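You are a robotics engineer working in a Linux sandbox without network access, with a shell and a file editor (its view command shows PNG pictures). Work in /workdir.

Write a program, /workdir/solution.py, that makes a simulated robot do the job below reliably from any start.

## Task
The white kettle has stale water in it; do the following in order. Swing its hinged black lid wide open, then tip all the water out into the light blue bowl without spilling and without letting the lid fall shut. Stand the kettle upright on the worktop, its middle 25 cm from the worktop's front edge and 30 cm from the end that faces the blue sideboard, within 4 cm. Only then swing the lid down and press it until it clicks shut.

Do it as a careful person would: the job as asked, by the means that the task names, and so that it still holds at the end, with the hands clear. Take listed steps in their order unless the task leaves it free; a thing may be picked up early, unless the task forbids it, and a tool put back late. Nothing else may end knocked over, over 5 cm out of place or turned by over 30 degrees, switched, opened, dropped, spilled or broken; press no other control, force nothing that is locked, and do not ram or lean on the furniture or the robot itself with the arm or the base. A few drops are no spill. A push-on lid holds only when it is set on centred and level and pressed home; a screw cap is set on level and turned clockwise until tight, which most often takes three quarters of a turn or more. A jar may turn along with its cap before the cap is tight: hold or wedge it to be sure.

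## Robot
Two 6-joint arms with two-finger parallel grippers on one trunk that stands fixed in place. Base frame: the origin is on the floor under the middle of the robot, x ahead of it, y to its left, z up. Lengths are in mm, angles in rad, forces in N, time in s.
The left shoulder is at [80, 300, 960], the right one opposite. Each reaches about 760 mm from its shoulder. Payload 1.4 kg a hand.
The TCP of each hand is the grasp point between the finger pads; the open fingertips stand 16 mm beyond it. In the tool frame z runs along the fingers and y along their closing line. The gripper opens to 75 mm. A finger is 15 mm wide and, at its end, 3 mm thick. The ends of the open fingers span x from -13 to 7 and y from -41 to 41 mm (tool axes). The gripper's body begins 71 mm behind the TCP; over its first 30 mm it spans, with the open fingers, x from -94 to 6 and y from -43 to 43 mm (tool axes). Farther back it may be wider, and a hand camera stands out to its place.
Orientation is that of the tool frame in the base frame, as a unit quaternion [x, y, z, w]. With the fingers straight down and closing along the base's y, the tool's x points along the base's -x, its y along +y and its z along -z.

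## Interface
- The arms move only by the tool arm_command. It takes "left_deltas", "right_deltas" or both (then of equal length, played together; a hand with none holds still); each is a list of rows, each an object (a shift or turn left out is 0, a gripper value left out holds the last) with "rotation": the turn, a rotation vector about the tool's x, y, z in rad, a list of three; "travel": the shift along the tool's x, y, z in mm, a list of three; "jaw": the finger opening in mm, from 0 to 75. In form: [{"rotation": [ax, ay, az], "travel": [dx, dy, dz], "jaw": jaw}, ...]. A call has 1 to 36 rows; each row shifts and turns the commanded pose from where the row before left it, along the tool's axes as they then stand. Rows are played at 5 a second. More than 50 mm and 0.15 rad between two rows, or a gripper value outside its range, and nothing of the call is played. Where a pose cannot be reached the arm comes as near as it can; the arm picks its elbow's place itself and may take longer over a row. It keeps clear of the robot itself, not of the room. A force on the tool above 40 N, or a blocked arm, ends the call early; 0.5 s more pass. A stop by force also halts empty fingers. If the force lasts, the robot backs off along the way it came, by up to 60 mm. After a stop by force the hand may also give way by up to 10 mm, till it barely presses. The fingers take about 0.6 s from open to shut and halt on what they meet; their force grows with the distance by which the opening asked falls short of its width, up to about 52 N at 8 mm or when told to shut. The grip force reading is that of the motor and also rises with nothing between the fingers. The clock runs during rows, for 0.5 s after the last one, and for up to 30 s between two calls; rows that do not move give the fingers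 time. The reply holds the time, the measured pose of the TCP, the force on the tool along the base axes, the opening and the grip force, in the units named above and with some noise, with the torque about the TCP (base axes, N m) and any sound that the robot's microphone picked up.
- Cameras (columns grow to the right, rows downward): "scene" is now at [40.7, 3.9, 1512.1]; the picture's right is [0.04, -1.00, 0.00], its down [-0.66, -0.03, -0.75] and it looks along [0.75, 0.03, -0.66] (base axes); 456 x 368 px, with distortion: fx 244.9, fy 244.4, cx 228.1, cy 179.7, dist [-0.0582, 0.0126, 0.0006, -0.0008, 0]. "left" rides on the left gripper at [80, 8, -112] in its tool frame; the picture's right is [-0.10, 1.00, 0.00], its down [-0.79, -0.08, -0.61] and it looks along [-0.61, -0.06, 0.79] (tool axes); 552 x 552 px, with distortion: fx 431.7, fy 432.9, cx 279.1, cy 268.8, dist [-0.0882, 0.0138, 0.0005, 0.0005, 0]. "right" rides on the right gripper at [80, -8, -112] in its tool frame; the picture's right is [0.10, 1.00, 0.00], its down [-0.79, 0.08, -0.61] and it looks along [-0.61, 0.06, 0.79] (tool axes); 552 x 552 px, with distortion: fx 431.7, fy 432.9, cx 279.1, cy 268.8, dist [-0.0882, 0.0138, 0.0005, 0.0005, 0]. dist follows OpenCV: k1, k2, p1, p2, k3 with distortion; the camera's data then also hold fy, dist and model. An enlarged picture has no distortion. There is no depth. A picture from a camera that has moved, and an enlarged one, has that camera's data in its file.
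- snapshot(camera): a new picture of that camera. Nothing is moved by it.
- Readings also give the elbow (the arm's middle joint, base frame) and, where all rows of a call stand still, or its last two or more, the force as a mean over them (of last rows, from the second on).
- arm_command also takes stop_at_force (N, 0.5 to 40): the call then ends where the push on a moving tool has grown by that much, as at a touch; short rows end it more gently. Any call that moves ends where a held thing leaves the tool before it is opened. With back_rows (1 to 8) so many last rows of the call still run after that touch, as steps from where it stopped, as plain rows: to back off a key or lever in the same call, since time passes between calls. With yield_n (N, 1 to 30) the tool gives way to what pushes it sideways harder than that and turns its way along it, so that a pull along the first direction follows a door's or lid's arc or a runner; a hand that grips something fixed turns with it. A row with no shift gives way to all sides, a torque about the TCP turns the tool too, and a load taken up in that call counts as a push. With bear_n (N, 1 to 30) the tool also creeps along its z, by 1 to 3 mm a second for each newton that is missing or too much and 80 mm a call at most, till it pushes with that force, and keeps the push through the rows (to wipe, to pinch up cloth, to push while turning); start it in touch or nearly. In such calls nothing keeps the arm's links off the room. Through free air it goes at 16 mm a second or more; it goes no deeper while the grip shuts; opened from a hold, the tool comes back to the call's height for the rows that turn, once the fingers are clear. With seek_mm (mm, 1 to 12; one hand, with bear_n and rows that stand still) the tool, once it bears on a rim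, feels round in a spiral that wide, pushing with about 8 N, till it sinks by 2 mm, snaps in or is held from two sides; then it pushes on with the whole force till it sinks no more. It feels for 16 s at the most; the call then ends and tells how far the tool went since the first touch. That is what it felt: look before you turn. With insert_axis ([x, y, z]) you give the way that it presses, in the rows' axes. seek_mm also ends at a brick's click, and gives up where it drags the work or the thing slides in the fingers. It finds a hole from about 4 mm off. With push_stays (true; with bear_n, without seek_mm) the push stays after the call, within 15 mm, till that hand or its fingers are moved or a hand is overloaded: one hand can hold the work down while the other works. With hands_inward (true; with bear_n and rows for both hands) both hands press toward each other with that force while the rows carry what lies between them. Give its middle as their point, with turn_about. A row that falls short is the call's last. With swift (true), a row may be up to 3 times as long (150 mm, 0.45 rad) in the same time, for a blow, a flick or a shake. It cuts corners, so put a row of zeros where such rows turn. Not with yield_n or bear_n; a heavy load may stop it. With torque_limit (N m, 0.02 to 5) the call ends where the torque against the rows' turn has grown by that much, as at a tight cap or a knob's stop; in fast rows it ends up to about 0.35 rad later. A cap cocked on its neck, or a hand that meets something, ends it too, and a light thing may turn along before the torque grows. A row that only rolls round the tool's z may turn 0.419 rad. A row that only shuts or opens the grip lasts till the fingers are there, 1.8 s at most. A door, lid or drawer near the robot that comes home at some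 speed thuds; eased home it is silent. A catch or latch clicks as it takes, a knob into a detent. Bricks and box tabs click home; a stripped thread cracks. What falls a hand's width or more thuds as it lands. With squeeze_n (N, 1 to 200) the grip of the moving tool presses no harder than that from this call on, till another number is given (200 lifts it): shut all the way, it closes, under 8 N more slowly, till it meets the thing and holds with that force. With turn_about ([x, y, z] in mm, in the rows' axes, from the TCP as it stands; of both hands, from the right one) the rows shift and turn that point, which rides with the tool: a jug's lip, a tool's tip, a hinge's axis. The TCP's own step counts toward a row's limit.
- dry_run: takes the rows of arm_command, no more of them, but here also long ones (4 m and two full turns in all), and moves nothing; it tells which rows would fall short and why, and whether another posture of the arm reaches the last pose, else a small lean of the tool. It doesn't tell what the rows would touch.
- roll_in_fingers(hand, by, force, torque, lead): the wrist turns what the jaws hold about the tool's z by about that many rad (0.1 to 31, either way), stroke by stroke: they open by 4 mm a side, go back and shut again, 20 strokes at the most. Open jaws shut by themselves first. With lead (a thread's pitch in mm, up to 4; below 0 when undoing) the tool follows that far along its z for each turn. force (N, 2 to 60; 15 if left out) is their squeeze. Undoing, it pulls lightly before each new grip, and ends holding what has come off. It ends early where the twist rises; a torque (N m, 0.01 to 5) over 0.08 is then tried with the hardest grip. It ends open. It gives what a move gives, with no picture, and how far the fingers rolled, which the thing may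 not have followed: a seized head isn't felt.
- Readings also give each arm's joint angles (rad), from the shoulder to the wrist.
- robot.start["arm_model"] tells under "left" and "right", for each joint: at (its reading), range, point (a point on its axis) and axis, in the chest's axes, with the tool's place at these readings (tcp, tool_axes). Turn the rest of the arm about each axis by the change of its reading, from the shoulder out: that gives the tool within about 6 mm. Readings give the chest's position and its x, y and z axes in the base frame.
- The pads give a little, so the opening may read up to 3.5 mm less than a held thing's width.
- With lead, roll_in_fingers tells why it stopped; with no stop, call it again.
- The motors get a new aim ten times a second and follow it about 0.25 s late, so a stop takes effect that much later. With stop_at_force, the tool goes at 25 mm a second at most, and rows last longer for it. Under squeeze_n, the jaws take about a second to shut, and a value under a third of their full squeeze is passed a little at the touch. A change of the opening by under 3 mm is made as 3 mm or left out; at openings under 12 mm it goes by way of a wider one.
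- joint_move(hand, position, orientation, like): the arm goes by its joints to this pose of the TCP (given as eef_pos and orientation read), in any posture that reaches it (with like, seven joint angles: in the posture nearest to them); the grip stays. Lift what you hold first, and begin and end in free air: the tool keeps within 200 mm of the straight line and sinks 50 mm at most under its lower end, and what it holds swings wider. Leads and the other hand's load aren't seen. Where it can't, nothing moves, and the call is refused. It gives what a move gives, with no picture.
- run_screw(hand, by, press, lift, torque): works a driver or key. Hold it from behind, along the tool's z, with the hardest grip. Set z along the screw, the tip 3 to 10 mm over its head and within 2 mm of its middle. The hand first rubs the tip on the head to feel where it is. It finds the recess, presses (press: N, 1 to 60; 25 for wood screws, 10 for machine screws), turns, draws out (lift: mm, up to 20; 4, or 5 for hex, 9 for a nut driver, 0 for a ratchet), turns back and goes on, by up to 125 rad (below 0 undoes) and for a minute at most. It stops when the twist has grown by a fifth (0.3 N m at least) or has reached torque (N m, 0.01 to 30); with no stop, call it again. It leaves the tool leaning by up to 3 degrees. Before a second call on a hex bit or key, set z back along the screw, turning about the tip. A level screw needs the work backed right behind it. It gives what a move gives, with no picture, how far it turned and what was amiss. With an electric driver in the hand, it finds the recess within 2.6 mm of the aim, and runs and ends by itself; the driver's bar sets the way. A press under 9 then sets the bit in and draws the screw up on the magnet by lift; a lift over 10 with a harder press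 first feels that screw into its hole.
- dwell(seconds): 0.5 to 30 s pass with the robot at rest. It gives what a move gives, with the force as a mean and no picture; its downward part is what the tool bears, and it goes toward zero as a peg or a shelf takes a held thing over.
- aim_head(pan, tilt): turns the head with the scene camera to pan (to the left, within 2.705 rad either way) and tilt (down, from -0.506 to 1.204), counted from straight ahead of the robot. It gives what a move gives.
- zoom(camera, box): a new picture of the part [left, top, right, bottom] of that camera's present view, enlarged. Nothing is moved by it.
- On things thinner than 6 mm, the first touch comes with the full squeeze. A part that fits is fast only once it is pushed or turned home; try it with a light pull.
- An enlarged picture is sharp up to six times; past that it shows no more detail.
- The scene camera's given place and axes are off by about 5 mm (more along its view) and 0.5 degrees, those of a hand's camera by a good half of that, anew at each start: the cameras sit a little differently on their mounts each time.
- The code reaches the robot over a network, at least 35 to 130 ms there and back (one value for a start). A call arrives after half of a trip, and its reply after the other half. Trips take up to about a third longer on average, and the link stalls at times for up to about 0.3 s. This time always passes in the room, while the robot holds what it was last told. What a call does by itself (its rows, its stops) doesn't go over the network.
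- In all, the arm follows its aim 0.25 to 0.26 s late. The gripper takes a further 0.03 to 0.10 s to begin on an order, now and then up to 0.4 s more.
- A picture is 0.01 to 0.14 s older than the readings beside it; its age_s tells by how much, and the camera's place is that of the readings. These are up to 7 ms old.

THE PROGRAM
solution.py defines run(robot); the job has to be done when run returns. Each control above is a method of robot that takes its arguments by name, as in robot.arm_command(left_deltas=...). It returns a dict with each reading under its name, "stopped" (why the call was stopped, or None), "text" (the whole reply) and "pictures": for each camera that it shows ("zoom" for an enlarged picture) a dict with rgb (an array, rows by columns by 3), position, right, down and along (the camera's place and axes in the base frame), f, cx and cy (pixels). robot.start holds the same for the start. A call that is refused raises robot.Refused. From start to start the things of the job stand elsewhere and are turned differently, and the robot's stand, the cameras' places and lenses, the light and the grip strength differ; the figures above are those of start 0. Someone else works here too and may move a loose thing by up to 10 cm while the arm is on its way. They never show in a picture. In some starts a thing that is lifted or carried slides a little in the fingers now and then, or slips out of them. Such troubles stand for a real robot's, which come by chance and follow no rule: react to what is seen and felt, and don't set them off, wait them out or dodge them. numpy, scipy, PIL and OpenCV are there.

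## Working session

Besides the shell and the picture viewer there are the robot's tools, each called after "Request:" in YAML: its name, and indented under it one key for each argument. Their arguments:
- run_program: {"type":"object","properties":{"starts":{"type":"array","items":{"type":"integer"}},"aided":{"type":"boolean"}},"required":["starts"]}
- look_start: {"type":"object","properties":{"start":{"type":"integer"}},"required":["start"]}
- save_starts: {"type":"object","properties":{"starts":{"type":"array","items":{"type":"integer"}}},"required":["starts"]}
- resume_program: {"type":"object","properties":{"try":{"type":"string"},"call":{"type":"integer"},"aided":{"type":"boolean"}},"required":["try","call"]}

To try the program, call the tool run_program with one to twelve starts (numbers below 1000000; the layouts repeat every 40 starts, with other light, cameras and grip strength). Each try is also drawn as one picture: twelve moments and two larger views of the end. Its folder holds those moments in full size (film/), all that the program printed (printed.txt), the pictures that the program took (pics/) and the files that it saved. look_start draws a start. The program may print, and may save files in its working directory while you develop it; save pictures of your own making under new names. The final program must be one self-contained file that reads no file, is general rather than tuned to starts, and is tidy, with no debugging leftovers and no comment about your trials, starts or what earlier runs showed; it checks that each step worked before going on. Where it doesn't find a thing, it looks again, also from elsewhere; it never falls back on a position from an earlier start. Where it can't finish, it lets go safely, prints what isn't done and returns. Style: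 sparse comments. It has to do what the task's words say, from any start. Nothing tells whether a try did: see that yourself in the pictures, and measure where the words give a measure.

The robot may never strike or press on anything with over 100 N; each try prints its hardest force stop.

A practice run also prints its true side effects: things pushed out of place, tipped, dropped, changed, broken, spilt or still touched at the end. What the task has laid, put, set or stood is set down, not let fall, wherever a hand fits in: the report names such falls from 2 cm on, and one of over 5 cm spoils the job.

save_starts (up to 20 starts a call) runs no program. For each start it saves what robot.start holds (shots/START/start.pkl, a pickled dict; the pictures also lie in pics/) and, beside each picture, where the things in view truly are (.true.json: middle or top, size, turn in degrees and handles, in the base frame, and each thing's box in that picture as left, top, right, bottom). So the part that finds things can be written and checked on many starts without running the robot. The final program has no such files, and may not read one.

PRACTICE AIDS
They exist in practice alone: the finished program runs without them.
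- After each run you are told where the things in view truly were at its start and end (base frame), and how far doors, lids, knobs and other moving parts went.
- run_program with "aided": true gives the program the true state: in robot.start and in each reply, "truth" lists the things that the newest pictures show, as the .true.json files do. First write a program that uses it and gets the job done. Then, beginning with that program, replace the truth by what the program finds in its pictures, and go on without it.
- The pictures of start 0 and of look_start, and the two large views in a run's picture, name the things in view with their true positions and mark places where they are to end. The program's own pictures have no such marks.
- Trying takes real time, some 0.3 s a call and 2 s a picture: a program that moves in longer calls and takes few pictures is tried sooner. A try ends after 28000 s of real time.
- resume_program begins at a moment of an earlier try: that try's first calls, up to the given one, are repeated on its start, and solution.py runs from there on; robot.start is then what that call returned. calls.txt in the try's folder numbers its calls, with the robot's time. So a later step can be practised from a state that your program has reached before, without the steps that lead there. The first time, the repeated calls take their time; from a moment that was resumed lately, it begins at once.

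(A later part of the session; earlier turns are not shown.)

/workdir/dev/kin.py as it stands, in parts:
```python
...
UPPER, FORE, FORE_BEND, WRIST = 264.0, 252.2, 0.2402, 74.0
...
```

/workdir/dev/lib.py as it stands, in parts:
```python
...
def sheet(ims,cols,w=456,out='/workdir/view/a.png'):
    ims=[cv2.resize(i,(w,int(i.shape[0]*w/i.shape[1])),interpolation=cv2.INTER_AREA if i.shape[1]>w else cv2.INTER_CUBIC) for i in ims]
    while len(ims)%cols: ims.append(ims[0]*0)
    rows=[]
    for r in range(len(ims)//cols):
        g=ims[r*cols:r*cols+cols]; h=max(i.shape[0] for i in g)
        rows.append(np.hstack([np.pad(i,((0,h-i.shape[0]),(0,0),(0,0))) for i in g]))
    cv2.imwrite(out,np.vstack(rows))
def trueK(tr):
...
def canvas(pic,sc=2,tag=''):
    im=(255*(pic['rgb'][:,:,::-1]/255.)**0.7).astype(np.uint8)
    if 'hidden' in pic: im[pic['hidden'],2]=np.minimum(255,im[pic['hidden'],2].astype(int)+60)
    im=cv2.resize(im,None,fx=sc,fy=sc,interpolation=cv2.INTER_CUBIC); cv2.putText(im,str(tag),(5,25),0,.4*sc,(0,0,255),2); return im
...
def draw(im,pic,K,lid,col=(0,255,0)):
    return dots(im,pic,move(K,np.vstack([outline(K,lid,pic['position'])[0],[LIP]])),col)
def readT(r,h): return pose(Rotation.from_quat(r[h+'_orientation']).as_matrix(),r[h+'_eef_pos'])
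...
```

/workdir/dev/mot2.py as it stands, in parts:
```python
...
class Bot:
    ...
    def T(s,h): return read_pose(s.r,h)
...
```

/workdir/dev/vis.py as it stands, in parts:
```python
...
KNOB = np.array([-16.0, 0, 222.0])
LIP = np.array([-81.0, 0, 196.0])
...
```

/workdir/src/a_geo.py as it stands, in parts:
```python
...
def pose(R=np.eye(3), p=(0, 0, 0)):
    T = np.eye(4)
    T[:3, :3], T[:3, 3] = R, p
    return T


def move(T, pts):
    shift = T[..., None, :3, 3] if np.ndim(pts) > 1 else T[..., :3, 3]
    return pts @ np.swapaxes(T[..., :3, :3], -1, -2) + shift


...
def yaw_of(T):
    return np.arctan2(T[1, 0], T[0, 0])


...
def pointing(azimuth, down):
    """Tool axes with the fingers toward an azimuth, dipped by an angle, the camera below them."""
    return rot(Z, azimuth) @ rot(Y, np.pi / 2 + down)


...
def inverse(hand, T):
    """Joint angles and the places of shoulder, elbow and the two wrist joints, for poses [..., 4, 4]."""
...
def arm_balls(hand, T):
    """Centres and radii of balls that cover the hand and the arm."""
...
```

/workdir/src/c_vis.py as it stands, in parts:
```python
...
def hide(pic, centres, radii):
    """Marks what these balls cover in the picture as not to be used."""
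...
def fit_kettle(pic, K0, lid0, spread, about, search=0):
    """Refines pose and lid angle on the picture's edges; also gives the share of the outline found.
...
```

```bash
cd /workdir && cat runs/013_start21/printed.txt | cut -c1-260 | head -80; cat runs/015_start*/printed.txt | cut -c1-400 | head -60
```

```text
[[ -0.41    0.911   0.044 561.759]
 [ -0.911  -0.411   0.022  88.636]
 [  0.038  -0.031   0.999 890.511]
 [  0.      0.      0.      1.   ]]
lift t=50.1 r p=[ 520.  -20. 1050.] err=[ -2.1  -1.5 -24.2] rerr=[-2.1  4.2  0.3] dq=[-0.006  0.067  0.079  0.212 -0.024 -0.04 ] F=[-3.6, -2.9, -13.2] w=23.0 
  TRUTH lid 81.8 kettle [548.0, 68.0, 1014.0] -113.0 4 {} []
lift2 t=53.3 r p=[ 516.  -25. 1134.] err=[ -5.7  -6.4 -30.4] rerr=[-3.2  5.8  0.6] dq=[-0.01   0.053  0.097  0.245 -0.033 -0.042] F=[-6.7, -4.8, -16.0] w=23.0 
  TRUTH lid 81.7 kettle [534.0, 64.0, 1091.0] -111.0 13 {} []
carry t=59.7 r p=[ 496. -436. 1200.] err=[ -1.   -7.5 -33.8] rerr=[ 2.4  4.4 -1.6] dq=[-0.012  0.033  0.138  0.102  0.04  -0.022] F=[-7.6, 4.1, -20.6] w=23.0 
  TRUTH lid 81.5 kettle [508.0, -367.0, 1142.0] -105.0 21 {} []
tilt40 t=63.5 r p=[ 495. -415. 1180.] err=[  0.9  -2.4 -19.9] rerr=[ 2.6  3.3 -0. ] dq=[-0.021  0.059  0.124  0.163 -0.     0.023] F=[-5.2, 0.1, -19.3] w=23.0 
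  TRUTH lid 81.2 kettle [508.0, -371.0, 1102.0] -108.0 38 {} []
tilt55 t=67.4 r p=[ 488. -387. 1182.] err=[ -1.7   0.7 -10.4] rerr=[2.1 2.3 0.2] dq=[-0.024  0.054  0.123  0.202 -0.02   0.065] F=[-3.8, 2.2, -18.1] w=23.0 
  TRUTH lid 81.0 kettle [504.0, -363.0, 1096.0] -115.0 53 {} []
tilt65 t=71.2 r p=[ 486. -366. 1190.] err=[ 0.1 -0.1 -6.1] rerr=[1.5 1.5 0.1] dq=[-0.026  0.06   0.117  0.219 -0.03   0.088] F=[-5.0, 0.2, -16.2] w=22.7 
  TRUTH lid 80.9 kettle [506.0, -356.0, 1103.0] -125.0 63 {} []
tilt75 t=75.0 r p=[ 481. -340. 1196.] err=[ 0.2  0.2 -4.3] rerr=[1.3 0.9 0.3] dq=[-0.029  0.059  0.116  0.221 -0.041  0.115] F=[-2.5, 0.0, -15.2] w=22.7 
  TRUTH lid 80.9 kettle [504.0, -346.0, 1110.0] -140.0 73 {} []
tilt85 t=78.8 r p=[ 475. -310. 1202.] err=[-0.6  0.7 -0.3] rerr=[0.8 0.3 0.1] dq=[-0.027  0.055  0.111  0.22  -0.04   0.132] F=[-1.8, -0.2, -13.8] w=22.7 
  TRUTH lid 80.9 kettle [501.0, -332.0, 1119.0] -163.0 83 {} []
tilt95 t=82.5 r p=[ 468. -283. 1220.] err=[-2.3 -2.9  9.2] rerr=[ 0.9 -1.7 -0.5] dq=[-0.031  0.045  0.102  0.193 -0.034  0.145] F=[-0.5, -0.3, -11.5] w=22.7 
  TRUTH lid 80.9 kettle [497.0, -319.0, 1146.0] 174.0 92 {} []
tilt105 t=86.3 r p=[ 459. -253. 1233.] err=[-5.6 -4.7 18.7] rerr=[ 1.3 -3.7 -1.2] dq=[-0.027  0.035  0.092  0.135 -0.006  0.143] F=[-3.1, -1.5, -12.5] w=22.7 
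  TRUTH lid 81.0 kettle [490.0, -303.0, 1169.0] 157.0 101 {} []
tilt112 t=89.0 r p=[ 458. -234. 1227.] err=[-2.5 -8.4 12.9] rerr=[ 3.3 -1.6 -0.3] dq=[-0.044  0.02   0.066  0.163 -0.02   0.196] F=[0.7, -0.3, -6.6] w=23.0  right hand out of reach, approached as far as the arm can: row 10 (row 10: joint 6 at its end (1 is at 
  TRUTH lid 81.0 kettle [476.0, -285.0, 1156.0] 135.0 105 {} []
{'kettle lid': {'name': 'kettle lid', 'centre': [445.0, -130.0, 1134.0], 'handles': [[436.0, -107.0, 1148.0]], 'moves': 'turns', 'axis': [0.96, 0.22, 0.17], 'pivot': [452.0, -183.0, 1158.0], 'now': 81.0, 'shut_open': [0.0, 82.0]}, 'kettle': {'name': 'kettle', 
jm t=34.9 l p=[ 368.  301. 1146.] err=[-1.6  0.7 -3.8] rerr=[0.2 0.5 0.1] dq=[-0.003 -0.005  0.009  0.005 -0.002 -0.003] F=[-1.7, 2.4, -2.3] w=39.8 
go t=41.7 l p=[ 428.   73. 1190.] err=[1.  1.5 3.4] rerr=[-0.5 -0.3  0.1] dq=[-0.005 -0.002 -0.004 -0.    -0.006  0.002] F=[-0.4, 1.3, 1.9] w=75.0 
  fit [ 2.796  1.488 -4.577] [ 2.603 -0.26   1.719] {'handle': (38, 45), 'lid': (55, 77), 'knob': (10, 13), 'seam': (0, 0), 'ring': (0, 0)} 0.97
go t=44.2 l p=[ 485.   55. 1179.] err=[-1.8  1.  -2. ] rerr=[ 0.2  0.3 -0.1] dq=[ 0.002 -0.008  0.01   0.005  0.001 -0.   ] F=[-3.1, 1.7, 0.7] w=39.8 
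  fit [1.013 0.588 1.64 ] [ 0.069  0.021 -0.141] {'handle': (33, 44), 'lid': (48, 78), 'knob': (10, 10), 'seam': (0, 0), 'ring': (0, 0)} 0.93
in t=46.5 l p=[ 532.   40. 1182.] err=[-2.9  1.2  0.9] rerr=[-0.3 -0.4  0.2] dq=[ 0.004 -0.011  0.015 -0.012  0.005  0.002] F=[-3.8, 2.1, -1.4] w=39.8 
  TRUTH lid 81.9 kettle [552.0, 72.0, 1008.0] -113.0 0 {} []
shut t=48.2 l p=[ 533.   39. 1182.] err=[-2.1  0.5  0.4] rerr=[-0.   0.1  0.2] dq=[ 0.004 -0.007  0.006  0.002  0.007  0.004] F=[-2.9, 0.5, 0.0] w=23.0 
  TRUTH lid 81.9 kettle [552.0, 72.0, 1008.0] -113.0 0 {} []
close60 t=51.3 l p=[ 546.   65. 1180.] err=[ 0.4 -1.1 -2.7] rerr=[-0.  -0.2  0.7] dq=[ 0.007  0.009  0.004 -0.012  0.019  0.001] F=[-3.4, 0.5, 0.2] w=23.0 
  TRUTH lid 60.1 kettle [554.0, 71.0, 1008.0] -112.0 0 {} []
close10 t=54.4 l p=[ 568.  113. 1138.] err=[ 2.2 -4.5 -7.6] rerr=[ 0.6  0.8 -0.2] dq=[ 0.008  0.018 -0.008  0.006  0.003 -0.003] F=[5.0, -3.3, 2.5] w=23.0 
  TRUTH lid 10.5 kettle [555.0, 71.0, 1008.0] -114.0 0 {} []
close0 t=57.5 l p=[ 568.  118. 1125.] err=[ 0.6 -4.6 -7.8] rerr=[ 0.5  1.  -0.5] dq=[ 0.007  0.013 -0.002  0.008 -0.001 -0.003] F=[3.8, -3.1, 1.1] w=23.0  heard: click
  TRUTH lid 0.4 kettle [553.0, 72.0, 1008.0] -114.0 0 {} []
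press2 t=59.4 l p=[ 568.  118. 1124.] err=[ 0.8 -4.4 -9.2] rerr=[ 0.1  1.  -0.4] dq=[ 0.006  0.008 -0.009 -0.026 -0.002  0.003] F=[2.4, -1.8, 1.4] w=23.0 
  TRUTH lid -0.0 kettle [553.0, 72.0, 1008.0] -114.0 0 {} []
press4 t=61.3 l p=[ 568.  118. 1123.] err=[  0.7  -4.4 -10. ] rerr=[-0.   0.8 -0.5] dq=[ 0.007  0.002 -0.017 -0.061 -0.002  0.003] F=[4.2, -2.4, 2.4] w=23.0 
  TRUTH lid -0.0 kettle [553.0, 72.0, 1008.0] -114.0 0 {} []
press6 t=63.2 l p=[ 568.  118. 1122.] err=[  0.6  -4.4 -10.5] rerr=[ 0.   0.6 -0.6] dq=[ 0.007 -0.007 -0.028 -0.087 -0.002  0.002] F=[4.6, -3.3, 4.7] w=23.0 
  TRUTH lid -0.0 kettle [553.0, 72.0, 1008.0] -114.0 0 {} []
press8 t=65.1 l p=[ 567.  118. 1122.] err=[  0.1  -4.4 -11.3] rerr=[-0.1  0.4 -0.5] dq=[ 0.007 -0.013 -0.034 -0.124 -0.002  0.003] F=[3.8, -1.5, 4.8] w=23.0 
  TRUTH lid -0.0 kettle [553.0, 72.0, 1008.0] -114.0 0 {} []
press11 t=67.0 l p=[ 568.  118. 1121.] err=[  0.3  -4.5 -12.2] rerr=[-0.3 -0.1 -0.4] dq=[ 0.007 -0.023 -0.045 -0.177 -0.002  0.003] F=[4.5, -2.1, 7.2] w=23.0 
  TRUTH lid -0.0 kettle [553.0, 72.0, 1008.0] -114.0 0 {} []
press14 t=69.4 l p=[ 568.  118. 1125.] err=[ 0.2 -5.2 -7.7] rerr=[-0.5 -1.7 -0.7] dq=[-0.001 -0.001  0.002 -0.     0.001  0.001] F=[-0.1, 0.5, -0.3] w=23.0 stopped in row 6 (left hand): the arm was blocked; the commanded pose is now the measured one stops so far: 1 stopped in row 6 (left hand): the arm was blocked; the commanded pose is now the measured one
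  TRUTH lid 1.5 kettle [552.0, 73.0, 1008.0] -114.0 0 {} []
clock: 69.4
left_eef_pos: [567.5, 117.6, 1125.3]
left_orientation: [0.154, 0.703, -0.116, 0.685]
left_force: [-0.1, 0.5, -0.3]
left_moment: [-0.05, -0.12, -0.11]
left_gripper_width: 23.0
left_grip_force: 22.7
left_joint angles: [0.333, 0.122, 0.0, 1.866, -0.382, 1.522, -0.049]
left_elbow: [108.8, 283.1, 1221.9]
right_eef_pos: [305.0, -298.0, 884.2]
right_orientation: [-0.004, 1.0, 0.003, -0.001]
right_force: [0.6, 0.5, -0.7]
right_moment: [0.02, 0.01, 0.01]
right_gripper_width: 75.0
right_grip_force: 0.1
right_joint angles: [0.005, 0.14, 0.0, 2.066, 0.937, 1.566, -0.003]
right_elbow: [117.0, -300.1, 1221.0]
left joints allow a turn about the tool's z of: [1.92, -2.094]
chest position: [0.0, 0.0, 960.0]
chest axes: [[1.0, 0.0, 0.0], [0.0, 1.0, 0.0], [0.0, 0.0, 1.0]]
head pan, tilt: [-0.07, 0.719]
stops so far: 1
stopped in row 6 (left hand): the arm was blocked; the commanded pose is now the measured one
{'stopped': 'stopped in row 6 (left hand): the arm was blocked; the commanded pose is now the measured one', 'clock': 69.4, 'left_eef_pos': [567.5, 117.6, 1125.3], 'left_orientation': [0.154, 0.703, -0.116, 0.685], 'left_force': [-0.1, 0.5, -0.3], 'left_moment': [-0.05, -0.12, -0.11], 'left_gripper_width': 23.0, 'left_grip_force': 22.7, 'left_joint angles': [0.333, 0.122, 0.0, 1.866, -0.382, 1.522
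relax t=71.8 l p=[ 566.  120. 1124.] err=[-1.  -2.9 -9. ] rerr=[-0.2  1.3 -0.2] dq=[0.006 0.006 0.012 0.004 0.001 0.01 ] F=[-2.9, 0.8, -0.3] w=23.0  stops so far: 1
  TRUTH lid 0.0 kettle [551.0, 74.0, 1008.0] -113.0 0 {} []
release t=72.8 l p=[ 566.  120. 1124.] err=[-1.  -2.7 -8.9] rerr=[-0.   1.2 -0.2] dq=[0.006 0.005 0.012 0.002 0.001 0.008] F=[-0.2, -1.8, -0.4] w=45.1  stops so far: 1
out t=75.0 l p=[ 476.  157. 1138.] err=[ 1.7 -2.3 -1.2] rerr=[-0.2  0.8  0.3] dq=[ 0.008  0.012 -0.013  0.014  0.013  0.009] F=[-0.5, -1.6, -0.8] w=45.1  stops so far: 1
  TRUTH lid -0.0 kettle [551.0, 74.0, 1008.0] -113.0 0 {} []
```

View /workdir/start0/pics/000_scene.png

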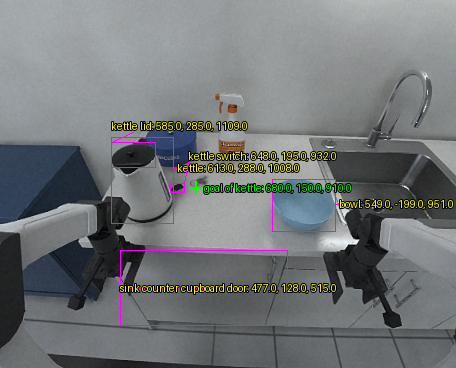

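```bash
cd /workdir && cat > /tmp/t3.py <<'E'
exec(open('/workdir/dev/lib.py').read())
L=pickle.load(open('/workdir/dev/layouts.pkl','rb'))
for s,l in L.items():
    K=l['K']; kn=move(K,KNOB)
    print(s,K[:2,3].round(),round(yaw_of(K)/DEG),'front',l['W'][:2,3].round(),'knob dist',np.linalg.norm(kn[:2]-[60,300]).round(),np.linalg.norm(kn[:2]-[60,-300]).round(),'bowl',l['B'][:2])
# reach table
for down in (-4,0,2,8,14):
    print(down,[round(float(inverse('left',pose(pointing(0,down*DEG),[60+d,300,1133]))[0][2]-FORE_BEND),2) for d in range(640,760,10)])
E
python3 /tmp/t3.py
```

```text
0 [585. 284.] 7 front [432. 470.] knob dist 510.0 774.0 bowl [549.0, -199.0]
1 [589. 268.] -88 front [423. 459.] knob dist 529.0 788.0 bowl [545.0, -112.0]
2 [623.  92.] -160 front [472. 251.] knob dist 613.0 702.0 bowl [709.0, -234.0]
3 [642. 130.] 47 front [470. 260.] knob dist 600.0 708.0 bowl [781.0, -139.0]
4 [597.  71.] 17 front [437. 459.] knob dist 572.0 638.0 bowl [545.0, -221.0]
5 [626. 122.] -180 front [437. 460.] knob dist 609.0 719.0 bowl [661.0, -86.0]
7 [584. 231.] -73 front [422. 453.] knob dist 522.0 753.0 bowl [639.0, -210.0]
8 [649. 181.] 80 front [474. 337.] knob dist 602.0 749.0 bowl [654.0, -160.0]
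9 [623. -10.] 156 front [427. 347.] knob dist 659.0 643.0 bowl [673.0, -303.0]
10 [716. 110.] -174 front [481. 455.] knob dist 698.0 788.0 bowl [585.0, -252.0]
11 [511.  66.] -54 front [413. 445.] knob dist 494.0 582.0 bowl [547.0, -226.0]
12 [586. 135.] -145 front [436. 444.] knob dist 561.0 699.0 bowl [564.0, -171.0]
13 [632.  70.] 162 front [427. 345.] knob dist 632.0 691.0 bowl [721.0, -295.0]
14 [534. 247.] -3 front [441. 460.] knob dist 461.0 714.0 bowl [660.0, -111.0]
15 [636. 236.] -169 front [430. 451.] knob dist 595.0 800.0 bowl [629.0, -177.0]
16 [566. 163.] 130 front [421. 448.] knob dist 537.0 685.0 bowl [643.0, -137.0]
17 [555. 146.] 47 front [426. 449.] knob dist 511.0 650.0 bowl [544.0, -205.0]
18 [585.  62.] 86 front [433. 345.] knob dist 582.0 628.0 bowl [731.0, -218.0]
19 [635. 137.] -174 front [428. 409.] knob dist 612.0 736.0 bowl [561.0, -128.0]
20 [662. 121.] 62 front [478. 221.] knob dist 625.0 720.0 bowl [740.0, -222.0]
21 [564. 102.] -110 front [428. 402.] knob dist 541.0 658.0 bowl [534.0, -206.0]
22 [615. 178.] -8 front [433. 345.] knob dist 553.0 723.0 bowl [662.0, -234.0]
23 [541. 183.] -75 front [429. 354.] knob dist 487.0 690.0 bowl [666.0, -234.0]
24 [501.  12.] 43 front [432. 400.] knob dist 523.0 524.0 bowl [551.0, -278.0]
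25 [700. 166.] -178 front [469. 200.] knob dist 669.0 805.0 bowl [722.0, -153.0]
26 [561. 152.] 126 front [440. 457.] knob dist 535.0 673.0 bowl [594.0, -155.0]
27 [571. -31.] 75 front [479. 414.] knob dist 614.0 567.0 bowl [762.0, -255.0]
28 [648. 199.] -73 front [464. 225.] knob dist 590.0 777.0 bowl [687.0, -232.0]
29 [527. 135.] -13 front [435. 470.] knob dist 479.0 629.0 bowl [636.0, -117.0]
30 [608. 152.] -134 front [427. 452.] knob dist 575.0 726.0 bowl [566.0, -222.0]
31 [639.  95.] -72 front [481. 254.] knob dist 605.0 706.0 bowl [582.0, -182.0]
32 [608. 102.] -163 front [475. 413.] knob dist 595.0 694.0 bowl [623.0, -221.0]
33 [649.  95.] 9 front [490. 615.] knob dist 609.0 694.0 bowl [652.0, -195.0]
34 [637. 181.] 174 front [425. 458.] knob dist 605.0 762.0 bowl [589.0, -136.0]
35 [622.  41.] 36 front [468. 394.] knob dist 611.0 641.0 bowl [766.0, -221.0]
36 [654. 112.] 136 front [475. 245.] knob dist 637.0 726.0 bowl [774.0, -199.0]
37 [560. 126.] 123 front [437. 465.] knob dist 543.0 655.0 bowl [537.0, -143.0]
38 [639. 109.] 111 front [475. 250.] knob dist 620.0 705.0 bowl [749.0, -238.0]
39 [641. 197.] 129 front [436. 348.] knob dist 602.0 764.0 bowl [627.0, -245.0]
-4 [1.19, 1.13, 1.06, 0.99, 0.92, 0.84, 0.74, 0.64, 0.52, 0.35, 0.0, 0.0]
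0 [1.12, 1.06, 0.99, 0.91, 0.83, 0.74, 0.64, 0.51, 0.35, 0.0, 0.0, 0.0]
2 [1.08, 1.01, 0.94, 0.86, 0.78, 0.68, 0.57, 0.43, 0.21, 0.0, 0.0, 0.0]
8 [0.93, 0.85, 0.77, 0.67, 0.56, 0.43, 0.22, 0.0, 0.0, 0.0, 0.0, 0.0]
14 [0.72, 0.63, 0.51, 0.36, 0.04, 0.0, 0.0, 0.0, 0.0, 0.0, 0.0, 0.0]
```

```bash
cd /workdir && df -h . | tail -1 && cat > /tmp/t4.py <<'E'
exec(open('/workdir/dev/lib.py').read())
log=pickle.load(open('/workdir/runs/013_start21/log.pkl','rb'))
print([ (l['tag'],l['cam'],l['pic']['rgb'].shape) for l in log]); print(log[1]['pic'].keys())
ims=[]
T0=readT(log[0]['r'],'right'); G=np.linalg.inv(trueK(log[0]['truth']))@T0
for l in log[1:]:
    pic=dict(l['pic']); T=readT(l['r'],'right'); c,r=arm_balls('right',T); hide(pic,c,r+4)
    K0=T@np.linalg.inv(G); Kt=trueK(l['truth']); t0=time.time()
    K,lid,share=fit_kettle(pic,K0,OPEN,[7,7,7,.08,.08,.08,.03],T[:3,3],search=15)
    def e(A): return (move(A,LIP)-move(Kt,LIP)).round(), np.degrees(Rotation.from_matrix(A[:3,:3]@Kt[:3,:3].T).as_rotvec()).round(1)
    print(l['tag'],'before',*e(K0),'after',*e(K),round(lid/DEG,1),round(share,2),round(time.time()-t0,2))
    G=np.linalg.inv(K)@T
    im=canvas(pic,1.5,l['tag']); draw(im,pic,K0,OPEN,(0,0,255)); draw(im,pic,K,lid); ims.append(im)
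sheet(ims,4,500)
E
python3 /tmp/t4.py
```

```text
/dev/vda        252G  1.7G   80G   3% /
[('', 'scene', (368, 456, 3)), ('lift', 'zoom', (373, 456, 3)), ('lift', 'zoom', (373, 456, 3)), ('carry', 'zoom', (373, 456, 3)), ('40', 'zoom', (373, 456, 3)), ('55', 'zoom', (373, 456, 3)), ('65', 'zoom', (373, 456, 3)), ('75', 'zoom', (373, 456, 3)), ('85', 'zoom', (373, 456, 3)), ('95', 'zoom', (373, 456, 3)), ('105', 'zoom', (373, 456, 3)), ('112', 'zoom', (373, 456, 3))]
dict_keys(['position', 'right', 'down', 'along', 'f', 'cx', 'cy', 'age_s', 'rgb'])
lift before [ 1. -2.  6.] [0.8 0.6 0. ] after [-2.  2.  6.] [ 0.7 -0.6  0.6] 82.4 0.73 0.13
lift before [-0. -2. 19.] [ 1.4 -7.8 -0.9] after [-3.  2.  8.] [ 1.  -1.3  0.8] 81.8 0.77 0.11
carry before [-12.  14.   6.] [ 1.4 -2.   2.4] after [-4.  8.  6.] [ 0.1 -2.   1.8] 81.9 0.79 0.12
40 before [-6. 12.  3.] [-0.2 -2.5  3.3] after [-2.  8.  6.] [ 0.2 -1.2  0.8] 81.7 0.69 0.11
55 before [-1.  7.  3.] [-0.4 -1.7  1. ] after [-2.  7.  6.] [ 0.5 -0.9  1. ] 82.0 0.69 0.11
65 before [-2.  8.  4.] [ 0.6 -1.   1.3] after [-2.  7.  5.] [ 0.8 -0.3  1.4] 82.2 0.59 0.11
75 before [-2.  9.  2.] [ 0.4 -0.3  1.7] after [-2.  6.  3.] [0.8 0.5 1. ] 82.1 0.63 0.12
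85 before [-1.  6.  1.] [0.5 0.5 0.8] after [-0.  3.  1.] [ 0.1  0.9 -0. ] 82.0 0.55 0.12
95 before [ 1.  4. -0.] [0.2 0.7 0.2] after [ 1.  4. -1.] [ 0.8  0.8 -0.7] 81.8 0.61 0.12
105 before [ 3.  5. -2.] [ 0.4  0.6 -0.4] after [ 5.  1. -1.] [-0.1  0.  -0.4] 82.1 0.82 0.12
112 before [65. -7. 18.] [ -0.  -17.2  -8.3] after [58.  1. 14.] [  0.2 -14.6  -6.2] 82.0 0.3 0.12
```

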